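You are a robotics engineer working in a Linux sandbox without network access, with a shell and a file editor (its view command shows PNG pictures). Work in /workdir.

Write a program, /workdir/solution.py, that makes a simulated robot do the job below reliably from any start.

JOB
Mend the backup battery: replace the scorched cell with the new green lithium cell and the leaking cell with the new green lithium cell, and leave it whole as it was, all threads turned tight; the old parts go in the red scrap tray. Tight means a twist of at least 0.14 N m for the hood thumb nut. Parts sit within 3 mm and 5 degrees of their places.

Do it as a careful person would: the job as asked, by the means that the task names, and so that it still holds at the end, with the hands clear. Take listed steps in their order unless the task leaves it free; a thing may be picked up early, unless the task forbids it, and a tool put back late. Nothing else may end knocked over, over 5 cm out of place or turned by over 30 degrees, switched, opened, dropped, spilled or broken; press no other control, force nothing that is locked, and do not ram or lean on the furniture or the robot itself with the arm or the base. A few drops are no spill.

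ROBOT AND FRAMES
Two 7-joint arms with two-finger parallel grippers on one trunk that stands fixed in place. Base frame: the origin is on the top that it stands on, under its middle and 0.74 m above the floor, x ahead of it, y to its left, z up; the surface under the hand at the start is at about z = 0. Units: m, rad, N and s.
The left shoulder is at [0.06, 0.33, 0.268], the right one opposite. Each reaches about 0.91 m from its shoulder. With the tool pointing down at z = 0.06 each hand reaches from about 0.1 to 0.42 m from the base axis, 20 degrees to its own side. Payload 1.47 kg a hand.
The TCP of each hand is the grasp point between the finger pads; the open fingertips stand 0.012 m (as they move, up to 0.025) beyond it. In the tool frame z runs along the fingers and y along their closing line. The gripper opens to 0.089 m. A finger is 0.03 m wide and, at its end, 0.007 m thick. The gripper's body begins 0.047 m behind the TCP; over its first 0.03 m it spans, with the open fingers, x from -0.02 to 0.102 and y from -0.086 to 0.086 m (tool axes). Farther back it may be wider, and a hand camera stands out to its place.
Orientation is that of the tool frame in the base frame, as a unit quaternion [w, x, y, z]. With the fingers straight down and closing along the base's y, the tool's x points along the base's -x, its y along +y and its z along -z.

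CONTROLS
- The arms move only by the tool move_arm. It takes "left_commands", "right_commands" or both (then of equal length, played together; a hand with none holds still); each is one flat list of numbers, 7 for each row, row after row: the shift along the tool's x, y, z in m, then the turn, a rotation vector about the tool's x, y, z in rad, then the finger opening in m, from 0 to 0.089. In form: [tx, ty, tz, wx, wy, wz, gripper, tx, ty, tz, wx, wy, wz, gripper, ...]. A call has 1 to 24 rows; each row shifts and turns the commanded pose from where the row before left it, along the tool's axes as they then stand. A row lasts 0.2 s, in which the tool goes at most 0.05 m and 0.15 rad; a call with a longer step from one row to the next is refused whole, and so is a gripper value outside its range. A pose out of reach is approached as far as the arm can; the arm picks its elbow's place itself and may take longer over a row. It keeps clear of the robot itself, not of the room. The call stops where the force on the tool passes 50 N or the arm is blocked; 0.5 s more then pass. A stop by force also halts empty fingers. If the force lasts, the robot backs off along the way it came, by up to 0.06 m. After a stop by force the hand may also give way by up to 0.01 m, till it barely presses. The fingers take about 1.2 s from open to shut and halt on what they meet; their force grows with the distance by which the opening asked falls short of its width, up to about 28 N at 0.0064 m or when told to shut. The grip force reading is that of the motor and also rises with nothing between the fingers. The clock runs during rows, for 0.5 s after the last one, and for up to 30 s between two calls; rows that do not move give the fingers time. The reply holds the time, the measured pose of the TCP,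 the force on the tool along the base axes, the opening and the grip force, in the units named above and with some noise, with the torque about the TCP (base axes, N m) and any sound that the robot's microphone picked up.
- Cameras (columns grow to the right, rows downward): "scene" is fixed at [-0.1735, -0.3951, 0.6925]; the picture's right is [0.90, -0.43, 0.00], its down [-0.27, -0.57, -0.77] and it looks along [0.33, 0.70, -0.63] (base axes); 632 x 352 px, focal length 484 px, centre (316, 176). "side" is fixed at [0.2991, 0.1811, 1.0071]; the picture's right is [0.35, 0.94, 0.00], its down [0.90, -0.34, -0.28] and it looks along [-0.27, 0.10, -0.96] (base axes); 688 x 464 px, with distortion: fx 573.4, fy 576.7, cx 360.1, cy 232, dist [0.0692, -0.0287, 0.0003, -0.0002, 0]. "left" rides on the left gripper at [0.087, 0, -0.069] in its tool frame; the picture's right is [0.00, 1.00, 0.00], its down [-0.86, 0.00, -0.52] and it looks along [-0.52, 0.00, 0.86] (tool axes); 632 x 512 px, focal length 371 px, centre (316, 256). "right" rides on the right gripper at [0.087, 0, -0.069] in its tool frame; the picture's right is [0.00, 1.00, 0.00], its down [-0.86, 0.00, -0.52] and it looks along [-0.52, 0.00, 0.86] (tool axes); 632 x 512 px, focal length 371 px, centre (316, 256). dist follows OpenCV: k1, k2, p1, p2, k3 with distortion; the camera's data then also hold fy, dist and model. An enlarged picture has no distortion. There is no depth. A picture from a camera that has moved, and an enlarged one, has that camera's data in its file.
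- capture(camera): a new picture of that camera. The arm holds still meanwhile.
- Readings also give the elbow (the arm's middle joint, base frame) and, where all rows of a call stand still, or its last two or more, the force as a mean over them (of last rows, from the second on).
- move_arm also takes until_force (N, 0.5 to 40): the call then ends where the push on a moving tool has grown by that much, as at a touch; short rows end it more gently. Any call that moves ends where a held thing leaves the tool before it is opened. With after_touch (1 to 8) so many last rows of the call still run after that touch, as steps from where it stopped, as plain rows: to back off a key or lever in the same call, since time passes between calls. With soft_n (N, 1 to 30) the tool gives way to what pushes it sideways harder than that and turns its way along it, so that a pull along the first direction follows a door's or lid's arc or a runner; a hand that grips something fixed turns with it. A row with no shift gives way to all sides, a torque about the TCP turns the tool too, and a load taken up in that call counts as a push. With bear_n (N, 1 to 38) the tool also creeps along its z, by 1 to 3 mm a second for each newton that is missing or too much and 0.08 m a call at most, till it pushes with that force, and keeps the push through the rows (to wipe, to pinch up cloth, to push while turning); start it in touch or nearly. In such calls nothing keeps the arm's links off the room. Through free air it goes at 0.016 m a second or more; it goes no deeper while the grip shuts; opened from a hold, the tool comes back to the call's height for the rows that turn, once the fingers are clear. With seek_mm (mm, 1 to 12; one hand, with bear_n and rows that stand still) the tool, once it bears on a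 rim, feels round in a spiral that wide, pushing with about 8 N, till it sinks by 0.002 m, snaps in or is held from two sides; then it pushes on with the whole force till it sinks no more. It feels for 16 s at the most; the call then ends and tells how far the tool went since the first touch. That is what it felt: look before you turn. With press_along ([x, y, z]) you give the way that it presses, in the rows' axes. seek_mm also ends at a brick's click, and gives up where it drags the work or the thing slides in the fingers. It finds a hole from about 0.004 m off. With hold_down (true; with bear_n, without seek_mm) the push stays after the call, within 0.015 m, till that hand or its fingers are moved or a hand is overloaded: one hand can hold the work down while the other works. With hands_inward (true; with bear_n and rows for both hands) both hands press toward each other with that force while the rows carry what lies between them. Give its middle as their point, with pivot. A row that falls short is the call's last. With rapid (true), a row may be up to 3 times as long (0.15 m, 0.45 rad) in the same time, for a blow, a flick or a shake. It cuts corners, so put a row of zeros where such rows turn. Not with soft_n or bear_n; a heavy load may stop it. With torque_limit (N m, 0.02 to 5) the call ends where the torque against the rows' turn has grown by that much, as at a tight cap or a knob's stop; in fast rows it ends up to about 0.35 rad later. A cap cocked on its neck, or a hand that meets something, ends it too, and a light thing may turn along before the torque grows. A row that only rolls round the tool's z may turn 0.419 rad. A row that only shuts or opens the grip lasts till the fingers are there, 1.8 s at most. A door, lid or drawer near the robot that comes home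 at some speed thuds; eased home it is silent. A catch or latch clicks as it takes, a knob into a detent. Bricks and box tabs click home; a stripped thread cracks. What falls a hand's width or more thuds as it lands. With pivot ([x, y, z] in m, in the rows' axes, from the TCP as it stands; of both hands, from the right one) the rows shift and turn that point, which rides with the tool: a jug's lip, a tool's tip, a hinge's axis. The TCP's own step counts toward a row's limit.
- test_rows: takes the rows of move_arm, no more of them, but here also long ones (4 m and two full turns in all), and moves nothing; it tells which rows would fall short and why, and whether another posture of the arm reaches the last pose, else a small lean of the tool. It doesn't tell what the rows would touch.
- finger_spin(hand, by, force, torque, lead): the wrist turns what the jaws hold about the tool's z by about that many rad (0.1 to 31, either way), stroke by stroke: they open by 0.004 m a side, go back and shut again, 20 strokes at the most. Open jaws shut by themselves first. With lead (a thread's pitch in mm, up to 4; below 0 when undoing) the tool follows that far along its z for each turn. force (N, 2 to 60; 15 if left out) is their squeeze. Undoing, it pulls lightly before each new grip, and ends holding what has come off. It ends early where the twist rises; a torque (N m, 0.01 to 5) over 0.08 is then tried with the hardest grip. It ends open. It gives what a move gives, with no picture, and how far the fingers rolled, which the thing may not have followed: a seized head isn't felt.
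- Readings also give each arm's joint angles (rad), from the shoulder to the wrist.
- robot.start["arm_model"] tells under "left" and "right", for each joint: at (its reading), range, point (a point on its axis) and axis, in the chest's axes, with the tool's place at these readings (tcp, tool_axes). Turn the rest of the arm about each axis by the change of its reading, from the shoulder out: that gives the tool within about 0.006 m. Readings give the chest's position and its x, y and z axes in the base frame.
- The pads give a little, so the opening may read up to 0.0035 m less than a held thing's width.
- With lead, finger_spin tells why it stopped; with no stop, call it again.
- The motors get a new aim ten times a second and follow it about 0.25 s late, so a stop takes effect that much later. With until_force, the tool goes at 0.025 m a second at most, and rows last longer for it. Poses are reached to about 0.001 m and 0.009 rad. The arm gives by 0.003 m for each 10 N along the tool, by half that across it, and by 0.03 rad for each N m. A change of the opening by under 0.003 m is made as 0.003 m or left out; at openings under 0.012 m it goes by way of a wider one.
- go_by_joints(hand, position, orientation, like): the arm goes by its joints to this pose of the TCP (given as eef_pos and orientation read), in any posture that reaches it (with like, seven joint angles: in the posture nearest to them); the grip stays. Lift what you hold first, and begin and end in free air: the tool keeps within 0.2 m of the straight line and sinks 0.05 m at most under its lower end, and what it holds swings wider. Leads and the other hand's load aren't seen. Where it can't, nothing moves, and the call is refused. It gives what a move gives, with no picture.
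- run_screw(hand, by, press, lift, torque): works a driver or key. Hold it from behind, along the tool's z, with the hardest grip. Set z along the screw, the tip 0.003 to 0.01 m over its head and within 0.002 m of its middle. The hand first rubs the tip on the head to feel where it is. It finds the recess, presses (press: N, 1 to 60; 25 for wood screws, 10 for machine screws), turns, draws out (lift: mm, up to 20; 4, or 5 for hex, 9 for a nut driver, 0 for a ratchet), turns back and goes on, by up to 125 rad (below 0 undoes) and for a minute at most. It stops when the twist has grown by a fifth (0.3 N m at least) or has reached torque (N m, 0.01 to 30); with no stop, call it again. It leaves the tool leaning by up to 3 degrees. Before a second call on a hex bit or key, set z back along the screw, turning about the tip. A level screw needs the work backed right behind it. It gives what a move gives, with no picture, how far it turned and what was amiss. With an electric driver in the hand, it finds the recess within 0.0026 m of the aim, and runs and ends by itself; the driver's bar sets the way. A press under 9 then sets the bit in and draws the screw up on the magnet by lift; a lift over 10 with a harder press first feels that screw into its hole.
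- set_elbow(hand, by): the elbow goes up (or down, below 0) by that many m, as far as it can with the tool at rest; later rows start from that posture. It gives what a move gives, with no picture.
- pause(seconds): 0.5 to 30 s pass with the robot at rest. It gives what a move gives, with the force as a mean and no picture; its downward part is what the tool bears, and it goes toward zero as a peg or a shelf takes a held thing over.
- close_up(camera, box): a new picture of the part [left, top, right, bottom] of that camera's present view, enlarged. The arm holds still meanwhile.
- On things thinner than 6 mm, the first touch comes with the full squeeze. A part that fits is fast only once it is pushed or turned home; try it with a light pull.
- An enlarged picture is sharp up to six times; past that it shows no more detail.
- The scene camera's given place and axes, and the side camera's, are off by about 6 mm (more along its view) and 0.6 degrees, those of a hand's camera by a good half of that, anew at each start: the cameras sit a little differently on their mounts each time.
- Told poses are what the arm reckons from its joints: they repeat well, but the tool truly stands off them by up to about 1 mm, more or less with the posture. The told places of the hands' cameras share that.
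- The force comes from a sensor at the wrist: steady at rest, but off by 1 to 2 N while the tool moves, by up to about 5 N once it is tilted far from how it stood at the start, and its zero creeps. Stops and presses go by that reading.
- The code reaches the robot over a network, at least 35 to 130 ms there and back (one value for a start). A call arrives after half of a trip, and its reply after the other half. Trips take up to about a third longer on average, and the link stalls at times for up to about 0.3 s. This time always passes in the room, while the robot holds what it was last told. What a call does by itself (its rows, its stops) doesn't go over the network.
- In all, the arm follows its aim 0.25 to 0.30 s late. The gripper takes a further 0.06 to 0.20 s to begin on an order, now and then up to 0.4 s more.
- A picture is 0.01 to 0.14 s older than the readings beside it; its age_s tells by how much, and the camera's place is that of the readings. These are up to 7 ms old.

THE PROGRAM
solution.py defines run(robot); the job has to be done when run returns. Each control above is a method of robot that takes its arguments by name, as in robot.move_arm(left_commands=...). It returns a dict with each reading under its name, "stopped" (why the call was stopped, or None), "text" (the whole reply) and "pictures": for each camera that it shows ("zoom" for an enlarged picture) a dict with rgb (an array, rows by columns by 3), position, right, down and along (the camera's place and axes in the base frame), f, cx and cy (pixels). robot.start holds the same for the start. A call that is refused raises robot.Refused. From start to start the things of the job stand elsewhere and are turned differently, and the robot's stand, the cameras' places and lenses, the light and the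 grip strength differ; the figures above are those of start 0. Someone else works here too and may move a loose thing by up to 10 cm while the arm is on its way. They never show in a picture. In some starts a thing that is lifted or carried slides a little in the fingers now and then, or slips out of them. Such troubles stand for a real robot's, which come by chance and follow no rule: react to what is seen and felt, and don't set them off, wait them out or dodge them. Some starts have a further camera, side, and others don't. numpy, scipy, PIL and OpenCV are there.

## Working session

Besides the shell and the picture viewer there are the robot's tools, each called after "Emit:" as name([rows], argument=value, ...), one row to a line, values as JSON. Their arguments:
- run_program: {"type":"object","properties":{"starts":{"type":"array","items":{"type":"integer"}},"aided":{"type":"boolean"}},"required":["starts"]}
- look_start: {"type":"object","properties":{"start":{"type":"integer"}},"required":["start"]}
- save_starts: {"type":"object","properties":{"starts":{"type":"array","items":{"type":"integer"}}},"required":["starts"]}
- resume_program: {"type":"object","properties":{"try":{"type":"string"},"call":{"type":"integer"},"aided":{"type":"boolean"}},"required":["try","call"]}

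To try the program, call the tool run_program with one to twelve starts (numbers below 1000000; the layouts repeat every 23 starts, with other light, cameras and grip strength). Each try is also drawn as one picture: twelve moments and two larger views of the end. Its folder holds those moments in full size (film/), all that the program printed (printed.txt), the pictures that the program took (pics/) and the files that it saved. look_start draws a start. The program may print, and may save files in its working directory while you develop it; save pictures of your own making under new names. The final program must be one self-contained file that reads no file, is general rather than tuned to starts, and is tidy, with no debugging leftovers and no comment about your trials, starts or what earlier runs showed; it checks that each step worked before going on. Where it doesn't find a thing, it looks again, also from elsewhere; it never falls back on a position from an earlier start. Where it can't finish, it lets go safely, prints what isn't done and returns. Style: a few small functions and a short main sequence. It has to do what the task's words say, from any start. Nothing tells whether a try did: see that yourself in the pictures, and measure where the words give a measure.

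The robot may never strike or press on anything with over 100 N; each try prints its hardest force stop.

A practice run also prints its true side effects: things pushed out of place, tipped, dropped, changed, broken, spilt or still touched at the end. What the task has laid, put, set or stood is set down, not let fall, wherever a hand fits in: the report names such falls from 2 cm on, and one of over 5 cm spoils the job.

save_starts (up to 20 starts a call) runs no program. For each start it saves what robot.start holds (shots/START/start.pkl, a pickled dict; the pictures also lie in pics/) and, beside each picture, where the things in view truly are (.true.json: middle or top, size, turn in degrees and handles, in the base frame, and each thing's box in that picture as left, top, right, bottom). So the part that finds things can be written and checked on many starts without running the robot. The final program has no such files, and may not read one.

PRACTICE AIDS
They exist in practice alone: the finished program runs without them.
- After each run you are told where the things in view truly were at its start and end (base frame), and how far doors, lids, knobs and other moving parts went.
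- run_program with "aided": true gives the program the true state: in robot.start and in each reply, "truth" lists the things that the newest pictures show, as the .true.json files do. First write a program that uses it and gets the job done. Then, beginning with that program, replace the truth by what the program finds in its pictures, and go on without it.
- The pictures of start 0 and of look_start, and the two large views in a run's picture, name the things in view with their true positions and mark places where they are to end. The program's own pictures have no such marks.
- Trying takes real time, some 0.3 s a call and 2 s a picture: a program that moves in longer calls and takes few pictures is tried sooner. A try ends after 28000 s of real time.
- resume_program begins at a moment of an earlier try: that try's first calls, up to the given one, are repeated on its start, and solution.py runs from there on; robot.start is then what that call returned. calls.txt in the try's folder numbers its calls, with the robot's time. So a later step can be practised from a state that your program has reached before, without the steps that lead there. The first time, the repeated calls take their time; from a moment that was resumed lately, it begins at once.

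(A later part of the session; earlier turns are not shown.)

```bash
cd /workdir && cat src/a_motion.py src/d_work.py
```

```text
import contextlib
import functools
import itertools

import cv2
import numpy as np
from scipy.ndimage import maximum_filter1d
from scipy.optimize import least_squares
from scipy.spatial import ConvexHull
from scipy.spatial.transform import Rotation

SHOULDER, MAST = np.array([0.06, 0.33]), np.zeros(2)
ROOMY = 0.20
WIDE, HIGH, MOST_ROLL = 0.089, 0.34, 2.65
DOWN = np.diag([-1.0, 1.0, -1.0, 1.0])
inv, norm = np.linalg.inv, np.linalg.norm


class Trouble(Exception):
    """A step did not work."""


class OutOfReach(Trouble):
    """The hand cannot get at a part."""


def shift(x=0.0, y=0.0, z=0.0):
    pose = np.eye(4)
    pose[:3, 3] = x, y, z
    return pose


def turn(x=0.0, y=0.0, z=0.0):
    pose = np.eye(4)
    pose[:3, :3] = Rotation.from_rotvec([x, y, z]).as_matrix()
    return pose


def from_step(step):
    return shift(*step[:3]) @ turn(*step[3:6])


def to_step(pose):
    return np.r_[pose[:3, 3], Rotation.from_matrix(pose[:3, :3]).as_rotvec()]


def apply(pose, points):
    return points @ pose[:3, :3].T + pose[:3, 3]


def yaw_of(pose):
    return np.arctan2(-pose[..., 0, 1], pose[..., 1, 1])


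def tool_pose(position, yaw, tilt=0.0):
    """Fingers down, camera looking along yaw; a positive tilt lowers the camera's side."""
    return shift(*position) @ turn(z=yaw) @ turn(y=-tilt) @ DOWN


def bearing(point):
    return np.arctan2(point[..., 1] - SHOULDER[1], point[..., 0] - SHOULDER[0])


def radius(point, centre=SHOULDER):
    return norm(point[..., :2] - centre, axis=-1)


def wrist(pose):
    return pose[..., :3, 3] - 0.3 * pose[..., :3, 2]


def wrist_roll(pose):
    """The hand's yaw against the arm's bearing; the wrist cannot pass through zero."""
    return (bearing(wrist(pose)) - yaw_of(pose)) % (2 * np.pi)


def awkwardness(pose):
    """How far the wrist is rolled from its middle; far more where it comes too near the arm's column."""
    too_near = radius(wrist(pose)) < 0.12 + 0.18 * norm(pose[..., :2, 2], axis=-1)
    return abs(wrist_roll(pose) - np.pi) + 10 * too_near


def spins(pose, count):
    return [pose @ turn(z=2 * np.pi * k / count) for k in range(count)]


def route(start, goal, height):
    """Poses up to that height, round the mast and the arm's column, and down to the goal."""
    ends = [wrist(start), wrist(goal)]
    leans = [turn(z=-yaw_of(pose)) @ shift(*-pose[:3, 3]) @ pose for pose in (start, goal)]
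    lean = to_step(inv(leans[0]) @ leans[1])
    length = norm(ends[1][:2] - ends[0][:2])
    count = int(max(length / 0.05, abs(wrist_roll(goal) - wrist_roll(start)) / 0.5, norm(lean) / 0.3)) + 1
    poses = []
    for t in np.linspace(0, 1, count + 1):
        point = (1 - t) * ends[0][:2] + t * ends[1][:2]
        for centre in (MAST, SHOULDER):
            least = min(ROOMY, radius(ends[0], centre) + 3 * t * length, radius(ends[1], centre) + 3 * (1 - t) * length)
            point = centre + (point - centre) * max(1, least / radius(point, centre))
        yaw = bearing(point) - (1 - t) * wrist_roll(start) - t * wrist_roll(goal)
        attitude = turn(z=yaw) @ leans[0] @ from_step(t * lean)
        poses.append(shift(*point - wrist(attitude)[:2], height) @ attitude)
    return poses + [goal]


class Arm:
    """Moves one arm to absolute poses and keeps track of its commanded pose."""

    def __init__(self, robot, side):
        self.robot, self.side, self.reply = robot, side, robot.start
        self.aim, self.opening = self.pose(), WIDE

    def read(self, name):
        return np.array(self.reply[f"{self.side}_{name}"])

    def pose(self):
        w, x, y, z = self.read("orientation")
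        return from_step(np.r_[self.read("eef_pos"), Rotation.from_quat([x, y, z, w]).as_rotvec()])

    def commands(self, steps):
        return {f"{self.side}_commands": [float(v) for step in steps for v in (*step, self.opening)]}

    def send(self, steps, trust=0.0, **limits):
        """Plays rows; returns why they stopped, or None."""
        for first in range(0, len(steps), 24):
            self.reply = self.robot.move_arm(**self.commands(steps[first:first + 24]), **limits)
            for step in steps[first:first + 24]:
                self.aim = self.aim @ from_step(step)
            miss = to_step(inv(self.aim) @ self.pose())
            if self.reply["stopped"] or norm(miss[:3]) > 0.006:
                self.aim = self.pose()
                return self.reply["stopped"] or "out of reach"
            self.aim = self.aim @ from_step(trust * miss)
        return None

    def move(self, poses, pace=0.045, trust=0.4, **limits):
        steps, here = [], self.aim
        for pose in poses:
            whole = to_step(inv(here) @ pose)
            count = int(max(norm(whole[:3]) / pace, norm(whole[3:]) / 0.14)) + 1
            back = turn(*-whole[3:] / count)[:3, :3]
            steps += [np.r_[np.linalg.matrix_power(back, k) @ whole[:3], whole[3:]] / count for k in range(count)]
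            here = pose
        return self.send(steps, trust, **limits)

    def reaches(self, poses):
        steps = [to_step(inv(a) @ b) for a, b in zip([self.aim] + poses, poses)]
        return "every row is in reach" in self.robot.test_rows(**self.commands(steps))["text"]

    def fingers(self, opening):
        self.opening = opening
        self.send([np.zeros(6)])
        return float(self.read("gripper_width"))

    def straighten(self):
        """Brings the elbow back up over the line from the shoulder to the hand."""
        if abs(np.sin(self.read("joint angles")[2])) > 0.5:
            self.reply = self.robot.set_elbow(hand=self.side, by=0.3)

    def take_posture(self, pose, joints):
        """Goes to the pose in the posture nearest to these angles, if there is a way; needs free air round the hand."""
        x, y, z, w = Rotation.from_matrix(pose[:3, :3]).as_quat().tolist()
        with contextlib.suppress(self.robot.Refused):
            self.reply = self.robot.go_by_joints(hand=self.side, position=pose[:3, 3].tolist(), orientation=[w, x, y, z],
                                                 like=list(map(float, joints)))
            self.aim = self.pose()

    def unfold(self):
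        """Goes up, and turns a wound-up wrist or a twisted shoulder back."""
        self.move([shift(z=max(0, HIGH - self.aim[2, 3])) @ self.aim])
        joints, rest = self.read("joint angles"), tool_pose((0.25, 0.45, 0.38), np.pi)
        if abs(joints[6]) > 2.2:
            self.move([self.aim @ turn(z=0.4 * joints[6])])
        if abs(joints[0]) > 2 or abs(joints[2]) > 1.2 or abs(joints[4]) > 2 or joints[5] < 0:
            self.move(route(self.aim, rest, 0.38))
            self.take_posture(rest, [-0.56, -0.8, 0, 2.3, 0, 1.6, -0.56])

    def swing_aside(self):
        """Leans the elbow to the side on which the folded arm can pass its own column."""
        joints = self.read("joint angles")
        if joints[2] > -0.1:
            self.take_posture(self.aim, joints + (joints[2] + 0.3) * np.array([0.7, 0, -1, 0, -1, 0, 0.7]))

    def felt(self):
        """Mean force and torque at rest."""
        self.send([np.zeros(6)] * 2)
        return np.r_[self.read("contact_force"), self.read("ft_torque")]


SURVEY = [(0.25, 0.52, -70), (0.30, 0.28, -90), (0.28, 0.05, -110), (0.30, -0.15, -180), (0.40, 0.02, -180),
          (0.45, 0.26, -180), (0.36, 0.50, -180), (0.29, 0.36, -260), (0.28, 0.12, -270), (0.26, -0.12, -270)]
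PAD, SPARE, EYE = 0.014, 0.016, np.array([0.087, 0, -0.069])
# Grips of a lying cell or nut: the hand's yaw against its top end, the tilt, the distance from that end and an offset.
RAISING_GRIPS = {"cell": [(0, -0.96, 0.025, 0), (np.pi, 0.44, 0.025, 0), (0, -0.84, 0.015, 0), (np.pi, 0.44, 0.013, 0)],
                 "nut": [(0, -0.96, 0.0045, 0), (np.pi, 0.44, 0.0045, -0.008)]}


def lying_grasp(part, pose, yaw, tilt, along, offset, roll=0.0):
    tool = tool_pose(apply(pose, np.array([0, 0, -along])), np.arctan2(pose[1, 2], pose[0, 2]) + yaw, tilt)
    return part.tool_at(pose, inv(tool @ shift(offset, 0, -PAD)) @ pose @ turn(z=roll))


def lying_grasps(part, pose):
    """Grasps from which a round part can be stood up; then those that only bring it to a better place."""
    def strain(tool):
        off_middle, too_near = radius(tool[:3, 3], part.middle(pose)[:2]), max(0, 0.22 - radius(wrist(tool)))
        return tool[2, 2] + 5 * (off_middle + too_near) + 0.03 * awkwardness(tool) + abs(tool[2, 1])

    alongs, offsets = (np.arange(0.002, 0.065, 0.0075), [0]) if part.cell else ([0.0045], (0, 0.006, -0.006, 0.012, -0.012))
    sides = itertools.product((0, np.pi), (0, 0.13, -0.13, 0.28, -0.28, 0.44, -0.5), alongs, offsets, (0, 0.18, -0.18))
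    ends = itertools.product((np.pi / 2, -np.pi / 2), (0, 0.14, -0.14, 0.28, -0.28, 0.44, -0.6, -0.8, -0.96),
                             [-part.centre[2]], (0, 0.01, -0.01))
    raising, sides, ends = ([lying_grasp(part, pose, *grip) for grip in grips]
                            for grips in (RAISING_GRIPS[part.shape], sides, ends))
    return raising + sorted(sides, key=strain) + sorted(ends, key=strain)


def grasps(part, pose):
    """Tool poses that hold the part at that pose, the plainest first."""
    if part.round and abs(pose[2, 2]) < 0.97:
        return lying_grasps(part, pose)
    top, edge = pose @ shift(z=part.hold), 0.02 if part.kind == "battery" else 0.006
    ways = [(0, 0), (0, 1), (0, -1), (0.26, 0), (0.52, 0), (0.52, 1), (-0.52, -1), (-0.26, 0), (0.13, 0), (-0.13, 0)]
    if part.kind == "nut":
        ways += [*itertools.product((0, 0.13, -0.13), (2, -2)), (0.26, 2), (-0.26, -2), (0.52, 2)]
    if pose[2, 2] < 0:
        ways, top = [(-0.96, 0), (0.44, -1.3)] * part.round + ways, pose @ shift(z=max(part.low[2], -0.012)) @ turn(x=np.pi)
    groups = [spins(top, 24 if part.round and not (part.cell and part.mounted) else 2)]
    if part.kind == "board" and pose[2, 2] > 0:
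        groups += [spins(top @ other, 2) for other in (shift(z=0.002) @ turn(z=np.pi / 2), shift(STUD), shift(-STUD))]
    elif part.entry and not part.round:
        groups += [spins(top @ shift(along), 2) for along in (0.035, -0.035, 0.07, -0.07)]
    holds = [tool_pose((0, 0, 0), 0, tilt) @ shift(off * edge, 0, -PAD) for tilt, off in ways]
    return [part.tool_at(pose, inv(tool) @ pose) for frames in groups for hold in holds
            for tool in sorted((frame @ hold for frame in frames), key=awkwardness)]


class Worker:
    """The left arm with its camera, at work on the bench."""

    def __init__(self, robot):
        self.robot, self.arm, self.right, self.bench = robot, Arm(robot, "left"), Arm(robot, "right"), Bench()
        self.held = self.grip = self.wood = self.free_force = None
        self.margin, self.beyond_reach = 0.004, []

    def load(self):
        return apply(self.grip, self.held.body) if self.held else np.zeros((0, 3))

    def hand(self):
        """Points on the hand, with the room that it needs to let go."""
        return hand_points(self.held.span(self.grip) + SPARE if self.held else self.arm.opening)

    def lack(self, poses):
        """How much higher the hand and its load have to be to pass at each of these poses; tall things are passed closely."""
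        points = np.vstack([self.hand(), self.load()])
        wide, close = (self.bench.overlap(points, poses, margin, self.held) for margin in (0.024, 0.008))
        return np.maximum(0, np.where(wide < Room.TALL, wide, close) + 0.012)

    def has_room(self, poses, part, margin):
        """Whether the hand fits at each of these poses, where the fingers may be round that part."""
        return (awkwardness(poses) < MOST_ROLL) & (self.bench.overlap(self.hand(), poses, margin, part) <= 0)

    def path(self, goal, part=None):
        """A clear way to the goal, or None; a load is carried as low as can be."""
        failed = any(abs(goal - pose).max() < 0.02 for pose in self.beyond_reach)
        if failed or not self.has_room(goal[None], part or self.held, self.margin)[0]:
            return None
        low, high = sorted((self.arm.aim[2, 3], goal[2, 3]))
        for height in (low, high) if self.held and high - low > 0.02 else (high,):
            level = route(self.arm.aim, goal, height)[:-1]
            poses = [shift(z=lift) @ pose for lift, pose in zip(maximum_filter1d(self.lack(level), 3), level)] + [goal]
            if max(pose[2, 3] for pose in poses) < 0.45 and self.arm.reaches(poses):
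                return poses
        return None

    def check_hold(self):
        if self.arm.read("gripper_width") < 0.006:
            raise Trouble(f"the {self.held.kind} has left the fingers")

    def follow(self, poses, pace=None, **limits):
        stop = self.arm.move(poses, pace or (0.02 if self.held else 0.045), **limits)
        if self.held:
            self.bench.update(self.held, self.arm.pose() @ self.grip)
            self.check_hold()
        if stop == "out of reach":
            self.beyond_reach.append(poses[-1])
        if stop:
            raise Trouble(f"the arm stopped: {stop.split(';')[0]}")
        if len(poses) > 1:
            self.arm.straighten()

    def rise(self, height):
        self.follow([shift(z=height) @ self.arm.aim], pace=0.01, until_force=12)

    def approach(self, goal, part=None):
        poses = self.path(goal, part)
        if poses is None:
            raise Trouble("there is no clear way down")
        self.follow(poses[:-1])

    def descend(self, goal, part=None):
        self.approach(goal, part)
        if radius(goal[:3, 3]) < 0.195 and goal[2, 3] < 0.1 and goal[2, 2] < -0.99:
            self.arm.swing_aside()
        self.follow([goal], pace=0.01, until_force=4)
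        self.free_force = self.arm.felt()
        note("   arrived", to_step(inv(goal) @ self.arm.pose()) * 1000)

    def picture(self, *hidden):
        fingers = finger_boxes(self.arm.read("gripper_width"))
        hidden = [apply(self.arm.pose(), points) for points in [*fingers, *hidden] if len(points)]
        return self.robot.capture(camera="left")["pictures"]["left"], hidden

    def view(self, *hidden):
        picture, hidden = self.picture(*hidden)
        return View(picture, self.wood, hidden)

    def views_from(self, spots, count):
        views = []
        for spot in spots:
            poses = self.path(spot) if len(views) < count else None
            if poses:
                self.follow(poses)
                views.append(self.view(self.load()))
        return views

    def hidden(self, part, spot):
        """The share of a part that the fingers and their load would hide from the camera there."""
        rays = [points - EYE for points in (apply(inv(spot) @ part.pose, self.bench.marks(part)[:, :3]),
                                            np.vstack([*finger_boxes(self.arm.read("gripper_width")), self.load()]))]
        sights, blocked = (ray / norm(ray, axis=1, keepdims=True) for ray in rays)
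        return np.mean((sights @ blocked.T).max(1) > np.cos(0.035))

    def locate(self, part, goal):
        """Looks at a part from two low places beside the goal and refines its pose."""
        asides = (0.09, 0.13, 0.06) if self.held and not self.held.round else (0.05, 0.1, 0.01)
        level = [goal @ shift(y=side * aside) for aside in asides for side in (1, -1)]
        if part.fallen():
            level = sorted(spins(tool_pose(part.middle(part.pose) + (0, 0, 0.02), 0), 5), key=awkwardness)[:4] + level
        spots = [(shift(z=lift + more) @ spot, lift + more + 0.045 * (i // 2)) for more in (0, 0.06)
                 for i, (spot, lift) in enumerate(zip(level, np.maximum(0.04, self.lack(level))))]
        spots.sort(key=lambda spot: spot[1] + 0.25 * self.hidden(part, spot[0]))
        views = self.views_from([spot for spot, _ in spots], 2 + (len(level) > 6))
        self.bench.check(part, views)
        return views

    def survey(self):
        """Looks over the whole bench; the first time it also calibrates the camera."""
        self.arm.fingers(WIDE)
        self.arm.unfold()
        pictures = []
        for x, y, yaw in SURVEY + rng.uniform(-1, 1, (len(SURVEY), 3)) * (0.015, 0.015, 10):
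            poses = route(self.arm.aim, tool_pose((x, y, HIGH), np.radians(yaw)), max(HIGH, self.arm.aim[2, 3]))
            if self.arm.reaches(poses):
                self.follow(poses)
                pictures.append(self.picture())
        self.wood = wood_colour(pictures)
        views = [View(picture, self.wood, hidden) for picture, hidden in pictures]
        if not View.calibrated:
            self.bench.take_stock(views, [self.bench.battery])
            nuts = sorted((nut.pose[:3, 3] for nut in self.bench.nuts), key=radius, reverse=True)
            views += self.views_from([tool_pose((*nut[:2], z), bearing(nut) - roll * np.pi / 2) for nut in nuts
                                      for z, roll in ((0.22, 3), (0.22, 2), (0.22, 1), (0.14, 1), (0.14, 2), (0.14, 3))], 6)
            self.bench.update(self.bench.battery, calibrate(views, nuts))
            self.bench.check(self.bench.battery, views[-3:])
        self.bench.take_stock(views, self.bench.parts)

    def choose(self, part, wanted=lambda tool: True):
        """The first grasp of a part that is in reach, with the fingers set for it, narrowly if need be; or None."""
        if part.pose is None:
            raise Trouble(f"the {part.kind} is not to be seen")
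        for (spare, self.margin), tool in itertools.product(((SPARE, 0.004), (SPARE / 2, 0.0)), grasps(part, part.pose)):
            self.arm.opening = part.span(inv(tool) @ part.pose) + spare
            if wanted(tool) and self.path(tool, part):
                self.arm.fingers(self.arm.opening)
                return tool
        return None

    def shut_on(self, part):
        if not -0.004 < self.arm.fingers(0.0) - part.span(inv(self.arm.aim) @ part.pose) < 0.002:
            part.lost = True
            raise Trouble(f"the fingers missed the {part.kind}")

    def take(self, part):
        """Shuts the fingers, which centres the part between them, and lifts it clear."""
        self.shut_on(part)
        self.held, self.grip = part, inv(self.arm.pose()) @ part.pose
        if abs(self.grip[1, 2]) < 0.7:
            askew, step = np.arctan2(-self.grip[1, 0], self.grip[1, 1]), np.pi if part.round else np.pi / 2
            self.grip = self.grip @ turn(z=askew - step * round(askew / step))
        self.grip[1, 3] -= part.middle(self.grip)[1]
        if part.mounted:
            self.draw_out()
        else:
            self.rise(0.012)

    def draw_out(self):
        """Lifts the held part off the battery, unless it proves to be fast there."""
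        part, low = self.held, self.arm.aim
        part.mounted = False
        self.rise(0.012 + part.entry)
        if (self.free_force - self.arm.felt())[2] > 2.5:
            self.follow([low], pace=0.002)
            self.held, part.mounted = None, True
            raise Trouble(f"the {part.kind} is fast on the battery")

    def reach(self, part, tool):
        """Brings the open fingers round a part and looks whether it is still there."""
        self.descend(tool, part)
        view, sight = self.view(), np.linspace(apply(tool, EYE), part.pose[:3, 3], 30)
        quality = fit(self.bench.marks(part), [view], part.pose, part.spread(part.pose, 0.002, 0.001, 0.02))[1]
        note("   between", quality)
        in_view = part.mounted or not part.fallen() and self.bench.overlap(sight, [np.eye(4)], 0.004, part)[0] <= 0
        if quality < 0.3 and in_view:
            raise Trouble(f"the {part.kind} is not between the fingers")
        return view

    def pick(self, part, wanted=lambda tool: True):
        def grasp():
            tool = self.choose(part, wanted)
            if tool is None:
                raise OutOfReach(f"the {part.kind} is out of reach")
            return tool

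        views = self.locate(part, grasp())
        views.append(self.reach(part, grasp()))
        if part.fallen() and part.kind == "nut":
            axis = part.pose[:3, 2]
            self.bench.check(part, views)
            if axis @ part.pose[:3, 2] < 0:
                self.rise(0.04)
                self.reach(part, grasp())
        self.take(part)

    def check_grip(self):
        """Looks whether the held part has slid along or down in the fingers, and allows for it."""
        tool, views, marks = self.arm.pose(), [self.view()], self.bench.marks(self.held)
        axes = abs(self.grip[:3, :3]).T
        fits = [fit(marks, views, tool @ self.grip, np.r_[axes @ (along, 0.0008, down), axes @ (0, 0.01, 0.005)], 1500)
                for along, down in ((0.0015, 0.0015), (0.01 + self.held.high[0] / 2, 0.0015), (0.0015, 0.02))]
        pose, quality = max(fits, key=lambda found: found[1])
        note("   grip", self.held.kind, fits[0][1], quality, tool[:3, :3].T @ (pose - tool @ self.grip)[:3, 3] * 1000)
        slid = quality > max(fits[0][1] + 0.05, 0.3)
        if slid:
            self.grip = inv(tool) @ pose
            note("   SLID")
        return slid

    def lower(self, z, force):
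        """Goes straight down towards that height until a touch; returns how far above it the hand is."""
        self.arm.move([shift(z=z - 0.01 - self.arm.aim[2, 3]) @ self.arm.aim], pace=0.002, until_force=force)
        self.check_hold()
        note("   lower", True, (self.arm.pose()[2, 3] - z) * 1000)
        return self.arm.pose()[2, 3] - z

    def let_go(self, rise=0.04):
        part, self.held = self.held, None
        self.arm.fingers(part.span(self.grip) + SPARE)
        self.rise(rise)

    def put(self, goal, seated=False):
        """Lowers the held part to the goal, feeling its way into a seat, lets go and looks at it."""
        part, tool = self.held, self.held.tool_at(goal, self.grip)
        self.descend(shift(z=0.006 + (part.entry if seated else 0.006)) @ tool)
        short = self.lower(tool[2, 3], 4)
        for feel in (False, True, False, True):
            if seated and short > 0.0045:
                if feel and self.check_grip():
                    tool = part.tool_at(goal, self.grip)
                elif feel:
                    self.arm.send([np.zeros(6)] * 3, 1.0, bear_n=5, seek_mm=3, press_along=(-self.arm.aim[2, :3]).tolist())
                short = self.lower(tool[2, 3], 6)
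        if short > (0.0045 if seated else 0.02 if part.lost else 0.009):
            if seated:
                self.draw_out()
            raise Trouble(f"the {part.kind} does not go down")
        landed = goal.copy()
        landed[:2, 3] = (self.arm.pose() @ self.grip)[:2, 3]
        self.bench.update(part, landed)
        part.mounted = seated
        self.let_go()
        if seated:
            self.locate(part, tool)
        else:
            self.bench.check(part, [self.view()])

    def options(self, goals, grips, margin):
        """Goals for the held part that are in reach with each of these grips; of the later ones few are tried."""
        goals = np.reshape(goals, (-1, 4, 4))
        for grip in grips:
            goals = goals[self.has_room(self.held.tool_at(goals, grip), self.held, margin)]
        picks = {int(len(goals) ** power) - 1 for power in np.linspace(0, 1, 40)}
        return (goal for i, goal in enumerate(goals)
                if i in picks and all(self.path(self.held.tool_at(goal, grip)) for grip in grips))

    def reachable(self, *choices, margin=0.004):
        """The first goal in reach, if need be from higher up. A choice holds goals, and grips that are to follow."""
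        for _ in range(2):
            for goals, *later in choices:
                for goal in self.options(goals, [self.grip, *later], margin):
                    return goal
            self.arm.unfold()
        raise Trouble(f"there is no place for the {self.held.kind}")

    def park(self, wanted=lambda goal: True):
        """Sets the held part down on a free spot: upright, or else so that it can be turned further next."""
        part = self.held
        self.check_grip()
        choices = [[list(filter(wanted, self.bench.free_poses(part, part.upright, self.grip)))]]
        for rest in [part.lying] * part.round + [part.flipped] * (not part.cell):
            for rest, way in itertools.product(spins(rest, 2), RAISING_GRIPS.get(part.shape, [])[:2] or [None]):
                later = inv(lying_grasp(part, rest, *way)) @ rest if way else self.grip
                goals = self.bench.free_poses(part, rest, self.grip)
                choices.append([[goal for goal in goals if radius(wrist(goal @ inv(later))) > 0.26], later])
        goal = self.reachable(*choices, margin=0.012)
        self.approach(part.tool_at(goal, self.grip))
        self.check_grip()
        self.put(goal)
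```

```bash
cd /workdir && cat src/e_job.py
```

```text
def stroke(worker, nut):
    """The widest clear stroke round a nut, as the tool's pose at its start and the angle to turn."""
    point, step = nut.pose[:3, 3] + (0, 0, nut.hold + PAD), np.pi / 12
    poses = {k: tool_pose(point, bearing(point) - k * step) for k in range(3, 22)}
    clear = {k for k, pose in poses.items() if worker.bench.overlap(worker.hand(), [pose], 0.008, nut)[0] <= 0}
    spans = [range(low, low + count + 1) for count in (12, 10, 8, 6, 4)
             for low in sorted(clear, key=lambda low: abs(low + count / 2 - 12))]
    for span in filter(clear.issuperset, spans):
        way = worker.path(poses[span[0]], nut)
        if way and worker.arm.reaches(way + [poses[k] for k in span[2::2]]):
            return poses[span[0]], (len(span) - 1) * step
    raise Trouble("there is no room to turn the nut")


def reach_nut(worker, nut):
    """Brings the open fingers round a nut, at the start of a stroke; returns that pose and the stroke's angle."""
    worker.arm.fingers(nut.width + SPARE)
    worker.locate(nut, stroke(worker, nut)[0])
    start, angle = stroke(worker, nut)
    worker.reach(nut, start)
    return start, angle


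def wind_to(worker, nut, start, angle):
    """Opens the fingers and rolls them to that angle of the stroke, at the nut's present height."""
    arm = worker.arm
    arm.fingers(nut.width + 0.01)
    roll(worker, wrist_roll(start) + angle - wrist_roll(arm.aim))
    goal = start @ turn(z=angle)
    goal[2, 3] = nut.pose[2, 3] + nut.hold + PAD
    worker.follow([goal])


def roll(worker, angle, **limit):
    """Rolls the wrist; tells whether the torque limit ended it."""
    count = int(abs(angle) / 0.4) + 1
    stop = worker.arm.send([np.r_[np.zeros(5), angle / count]] * count, **limit)
    if stop and "torque grew" not in stop:
        raise Trouble(f"the wrist stopped: {stop}")
    return bool(stop)


def advance(nut, angle):
    """Follows the nut along its thread."""
    rise = np.clip(nut.seat[2, 3] - angle * PITCH / (2 * np.pi), NUT_TOP, NUT_TOP + THREAD) - nut.seat[2, 3]
    nut.seat, nut.pose = shift(z=rise) @ nut.seat, shift(z=rise) @ nut.pose


def unscrew(worker, nut):
    start, angle = reach_nut(worker, nut)
    turns = (NUT_TOP + THREAD - nut.seat[2, 3]) / PITCH + 1.2
    for _ in range(int(turns * 2 * np.pi / angle) + 1):
        wind_to(worker, nut, start, angle)
        worker.shut_on(nut)
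        roll(worker, -angle)
        advance(nut, -angle)
    wind_to(worker, nut, start, angle / 2)
    worker.take(nut)


def pull_tight(worker, nut, start, angle, wanted):
    """Turns the nut on in small steps; tells whether two in a row met the wanted twist."""
    wind_to(worker, nut, start, 0)
    empty, twists = worker.arm.felt()[5], [0, 0]
    worker.shut_on(nut)
    while min(twists[-2:]) < wanted and 0.075 * (len(twists) - 2) < min(angle, 1.5):
        roll(worker, 0.075)
        twists.append(worker.arm.read("ft_torque")[2] - empty)
    note("   twists", np.array(twists[2:]))
    return min(twists[-2:]) >= wanted


def tighten(worker, nut):
    start, angle = reach_nut(worker, nut)
    wanted, tight = 0.22, False
    for _ in range(int(10 * 2 * np.pi / angle)):
        wind_to(worker, nut, start, 0)
        worker.shut_on(nut)
        seated = roll(worker, angle, torque_limit=0.12)
        advance(nut, wrist_roll(worker.arm.aim) - wrist_roll(start))
        if seated:
            tight, wanted = pull_tight(worker, nut, start, angle, wanted), max(0.18, wanted - 0.01)
        if tight:
            break
    worker.arm.fingers(nut.width + SPARE)
    worker.rise(0.04)
    if not tight:
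        raise Trouble("the nut does not get tight")
    nut.seat[2, 3] = NUT_TOP
    worker.locate(nut, start)
    if not worker.bench.seated(nut):
        raise Trouble("the nut is not down")


def turn_over(worker):
    """Lets the right hand roll the held hood or board right side up, and takes it back by its top."""
    part, right = worker.held, worker.right
    goals = spins(shift(0.3, 0.27, 0.3) @ turn(z=np.pi / 2) @ part.flipped, 2)
    offer = max((goal @ inv(worker.grip) for goal in goals), key=lambda tool: tool[1, 0])
    worker.approach(offer)
    worker.follow([offer])
    worker.check_grip()
    part.pose, rest, joints = worker.arm.pose() @ worker.grip, right.aim, right.read("joint angles")
    middle = apply(part.pose, np.array([0, 0, -0.008 * (part.kind == "hood")]))
    end = tool_pose(middle - (0, part.high[0], 0), -np.pi / 2, -np.pi / 2)
    way = [end @ shift(z=-0.06), end, end @ turn(z=np.pi / 2), end @ turn(z=np.pi)]
    if not right.reaches(way):
        way[2] = end @ turn(z=-np.pi / 2)
    try:
        if not right.reaches(way) or right.move(way[:2], until_force=10) or right.fingers(0.0) < 0.03:
            raise Trouble(f"the right hand cannot take the {part.kind}")
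        worker.let_go(0.07)
        right.move(way[2:])
        rolled = right.pose() @ inv(end) @ part.pose
        part.pose = fit(part.marks, [worker.view()], rolled, (0.008, 0.005, 0.008, 0.2, 0.1, 0.1), 2000)[0]
        note("   rolled", to_step(inv(rolled) @ part.pose) * 1000)
        worker.arm.fingers(part.width + SPARE)
        worker.follow([max(grasps(part, part.pose)[:2], key=lambda tool: tool[1, 0])], until_force=5)
        worker.shut_on(part)
    finally:
        right.fingers(WIDE)
        right.move([right.aim @ shift(z=-0.08)])
        right.take_posture(rest, joints)
    worker.take(part)


def ways_out(worker, part):
    """Level steps over free bench that bring a part to where the hand has room for it, the roomiest first."""
    body, heights, tools = apply(part.pose, part.body), worker.bench.heights(part, 0.004), np.array(grasps(part, part.pose)[::5])
    steps = np.vstack([circle(length, count=16 if part.round else 4)[:, :3] for length in (0.025, 0.05, 0.08)])
    steps = apply(turn(z=yaw_of(part.pose)), steps)
    swept = body + np.linspace(0 * steps, steps, 6)[:, :, None]
    blocked = (heights[worker.bench.room.cells(swept)] > body[:, 2].min() + 0.004).sum(2)
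    steps = steps[blocked.max(0) <= blocked[0] + 0.005 * len(body)]
    worker.arm.opening = part.width + SPARE
    room = np.array([worker.has_room(shift(*step) @ tools, part, 0.004).mean() * rng.uniform(0.8, 1) for step in steps])
    return [steps[i] for i in np.argsort(-room) if room[i] > 0 and body[:, 2].max() < 0.045]


def fingertip_ways(part, step):
    """Tool poses along a push from behind the part, or along a roll under the fingertips; and which of the two it is."""
    middle, ahead = part.middle(part.pose), step / norm(step)
    behind = ahead * (((apply(part.pose, part.body) - middle) @ ahead).min() - 0.02)
    lines = [(np.linspace(behind, behind + step + 0.012 * ahead, 5), False)]
    if part.round and abs(part.pose[2, 2]) < 0.3 and abs(part.pose[:3, 2] @ ahead) < 0.4:
        lines.append((np.linspace(0, 0.04 * ahead, 5) + (0, 0, 0.008 + part.width / 2), True))
    yaws = np.arctan2(step[1], step[0]) + np.arange(8) * np.pi / 4
    for (line, rolls), tilt, yaw in itertools.product(lines, (0, 0.28, -0.28, 0.5, -0.5, -0.9), yaws):
        yield np.array([tool_pose(middle + place, yaw, tilt) @ shift(z=-finger_reach(0)) for place in line]), rolls


def nudge(worker, part):
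    """Gets a low part out of a tight spot with the shut fingertips."""
    arm, steps = worker.arm, ways_out(worker, part)
    worker.rise(0.03)
    arm.fingers(0.0)
    for way, rolls in (found for step in steps for found in fingertip_ways(part, step)):
        path = worker.has_room(way, part, 0.002).all() and worker.path(way[0], part)
        if path and arm.reaches(path + [shift(z=-0.012 * rolls) @ way[0], way[-1]]):
            worker.descend(way[0], part)
            press = {"bear_n": 4, "press_along": (-arm.aim[2, :3]).tolist()} if rolls else {"until_force": 3}
            arm.send([np.zeros(6)] * 6 * rolls, 1.0, **press)
            arm.move([way[-1] @ inv(way[0]) @ arm.aim], 0.004, 1.0, **press)
            worker.rise(0.04)
            part.lose()
            return worker.survey()
    raise OutOfReach(f"the {part.kind} is out of reach")


def set_aside(worker, part):
    try:
        worker.pick(part)
    except OutOfReach:
        return nudge(worker, part)
    if not part.round and worker.grip[2, 2] > 0:
        turn_over(worker)
    worker.park()


def stand_ready(worker, part):
    """Sees to it that a loose part stands upright where the hand can take it from straight above."""
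    def plain(tool):
        upright = tool[2, 2] < -0.999 and part.pose[2, 2] > 0.999
        return upright and worker.margin > 0 and radius(tool[:3, 3], part.pose[:2, 3]) < 0.008

    for _ in range(10):
        if part.mounted or worker.choose(part, plain) is not None:
            return
        set_aside(worker, part)
    raise OutOfReach(f"the {part.kind} cannot be stood up")


def stand_up_spares(worker):
    """Prepares the new cells while the bench is still empty, as far as they are in reach."""
    for cell in sorted(worker.bench.spares, key=lambda cell: worker.choose(cell) is None) * 2:
        with contextlib.suppress(OutOfReach):
            stand_ready(worker, cell)


def next_spare(bench):
    """The new cell to go in next: one that stands ready, if there is one."""
    return min((cell for cell in bench.spares if cell.seat is None), key=lambda cell: cell.pose is None or cell.pose[2, 2] < 0.7)


def take_off(worker, part):
    if part.kind == "nut" and part.mounted:
        make_room(worker)
        unscrew(worker, part)
        worker.park()
    else:
        set_aside(worker, part)
    stand_ready(worker, part)


def mount(worker, part):
    battery = worker.bench.battery
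    if part.mounted:
        worker.locate(part, grasps(part, part.pose)[0])
        if part.kind == "nut" or worker.bench.seated(part):
            return
    stand_ready(worker, part)
    worker.pick(part, lambda tool: part.pose[2, 2] > 0.999
                and (part.round or worker.path(battery.pose @ part.seat @ inv(part.pose) @ tool, battery)))
    goals = spins(battery.pose @ part.seat, {"nut": 12, "new cell": 2}.get(part.kind, 1))
    goal = worker.reachable([sorted(goals, key=lambda goal: awkwardness(goal @ inv(worker.grip)))])
    seat = inv(battery.pose) @ goal
    worker.locate(battery, goal @ inv(worker.grip))
    if worker.check_grip() and part.round:
        raise Trouble(f"the {part.kind} has slid in the fingers")
    worker.put(battery.pose @ seat, seated=True)
    if not worker.bench.seated(part):
        raise Trouble(f"the {part.kind} is not in its seat")


def scrap(worker, cell):
    bench, tray = worker.bench, worker.bench.tray

    def scrapped():
        return cell.pose is not None and tray.covers(cell.middle(cell.pose) * (1, 1, 0.3))

    def place():
        heights = bench.heights(cell, 0.016)
        spots = apply(tray.pose, np.array([(0, 0.025, 0), (0, -0.025, 0), (0.02, 0, 0), (-0.02, 0, 0)]))
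        goals = [goal for spot in sorted(spots, key=radius) if heights[bench.room.cells(spot)] < 0.01
                 for goal in spins(shift(*spot[:2], 0.004) @ cell.upright, 12)]
        return worker.reachable([sorted(goals, key=lambda goal: awkwardness(goal @ inv(worker.grip)) // 0.6)])

    if tray.pose is None:
        raise Trouble("the tray is not to be seen")
    if not scrapped():
        stand_ready(worker, cell)
        worker.pick(cell)
        worker.locate(tray, place() @ inv(worker.grip))
        worker.check_grip()
        worker.put(place())
        bench.check(cell, worker.locate(tray, worker.arm.aim))
    if not scrapped():
        raise Trouble("the old cell is not in the tray")


def find_bad_cells(worker):
    """The scorched and the leaking cell: their rings are black and rust-coloured instead of white."""
    battery, cells = worker.bench.battery, worker.bench.cells
    worker.arm.fingers(WIDE)
    frames = sorted(spins(battery.pose, 2), key=awkwardness)
    spots = [frame @ tool_pose((0.02, y, z), 0) for z in (0.18, 0.24) for frame in frames for y in (0.03, -0.03)]
    views = worker.views_from(spots, 2)
    worker.bench.check(battery, views)
    rings = [np.vstack([view.sample(apply(cell.pose, circle(0.0054)[:, :3])) for view in views]) for cell in cells]
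    if max(np.isnan(ring).mean() for ring in rings) > 0.6:
        raise Trouble("not all cells are in view")
    red, yellow, light = np.nanmedian(rings, 1).T
    note("rings", red + yellow, light, np.isnan(rings).mean((1, 2)))
    rusty = red + yellow > 0.7
    order = [i for i in np.argsort(light) if not rusty[i]]
    if len(order) != 3 or light[order[1]] - light[order[0]] < 0.5:
        raise Trouble("the bad cells cannot be told from the good ones")
    return cells[order[0]], cells[rusty.argmax()]


def cramped(pose, margin):
    nuts = apply(pose, np.array([(-STUD, 0, 0), (STUD, 0, 0)]))
    return radius(nuts).min() < 0.17 + margin or radius(nuts, MAST).min() < 0.125 + margin


def make_room(worker):
    """Moves the whole battery out a little if it stands too near the robot for the hand to turn the nuts."""
    bench, battery = worker.bench, worker.bench.battery
    if all(nut.mounted for nut in bench.nuts) and cramped(battery.pose, 0):
        worker.pick(battery)
        if bench.home is None:
            bench.home = battery.pose @ shift(z=-battery.pose[2, 3])
        worker.park(lambda goal: not cramped(goal, 0.015) and goal[:3, 0] @ bench.home[:3, 0] > 0.85)


def put_back(worker):
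    battery, home = worker.bench.battery, worker.bench.home
    if home is not None and norm(battery.pose[:2, 3] - home[:2, 3]) > 0.015:
        worker.pick(battery, lambda tool: worker.path(home @ inv(battery.pose) @ tool, battery))
        worker.approach(home @ inv(worker.grip))
        worker.check_grip()
        worker.put(home)


def free_hand(worker):
    """Sets down what the hand still holds, and lifts the open fingers clear."""
    if worker.held and worker.arm.fingers(0.0) > 0.006:
        worker.bench.room.stamp(apply(worker.arm.pose(), worker.load()) * (1, 1, 0.5), worker.bench.room.heights)
        worker.rise(0.035)
        worker.park()
    else:
        if worker.held:
            worker.held.lose()
        worker.held = None
        worker.arm.fingers(min(WIDE, worker.arm.read("gripper_width") + SPARE))
        worker.rise(0.04)


def attempt(worker, step, *things):
    """Does a step; after a mishap it takes stock and tries again."""
    what = " ".join([step.__name__.replace("_", " "), *(thing.kind for thing in things if isinstance(thing, Part))])
    for count in range(8):
        note("=====", what, count, tag=what)
        try:
            if count:
                free_hand(worker)
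                worker.survey()
            return step(worker, *things)
        except Exception as trouble:
            print(f"{what}: {trouble}")
            note("TROUBLE", trouble, "" if isinstance(trouble, Trouble) else __import__("traceback").format_exc())
    raise Trouble(what)


def clear_right_arm(worker):
    raised = shift(z=0.36 - worker.right.aim[2, 3]) @ worker.right.aim
    worker.right.move([raised, tool_pose((0.36, -0.2, 0.36), -0.6), tool_pose((0.32, -0.42, 0.36), -1.57)])


def mend(worker):
    bench = worker.bench
    clear_right_arm(worker)
    attempt(worker, Worker.survey)
    attempt(worker, stand_up_spares)
    for part in (*bench.nuts, bench.hood, bench.board):
        attempt(worker, take_off, part)
    for old in attempt(worker, find_bad_cells):
        attempt(worker, scrap, old)
        new = next_spare(bench)
        new.seat, old.seat = old.seat, None
        attempt(worker, mount, new)
    for part in (bench.board, bench.hood):
        attempt(worker, mount, part)
    for nut in bench.nuts:
        attempt(worker, mount, nut)
        attempt(worker, tighten, nut)
    attempt(worker, put_back)


def run(robot):
    worker = Worker(robot)
    try:
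        mend(worker)
        print("The battery is mended.")
    except Trouble as trouble:
        print(f"Not done: '{trouble}' and the steps after it.")
            free_hand(worker)
        if worker.held:
            worker.arm.move([shift(z=-0.3) @ worker.arm.aim], pace=0.005, until_force=4)
            worker.arm.fingers(worker.held.span(worker.grip) + SPARE)
    worker.arm.move([shift(z=HIGH - worker.arm.aim[2, 3]) @ worker.arm.aim])
```

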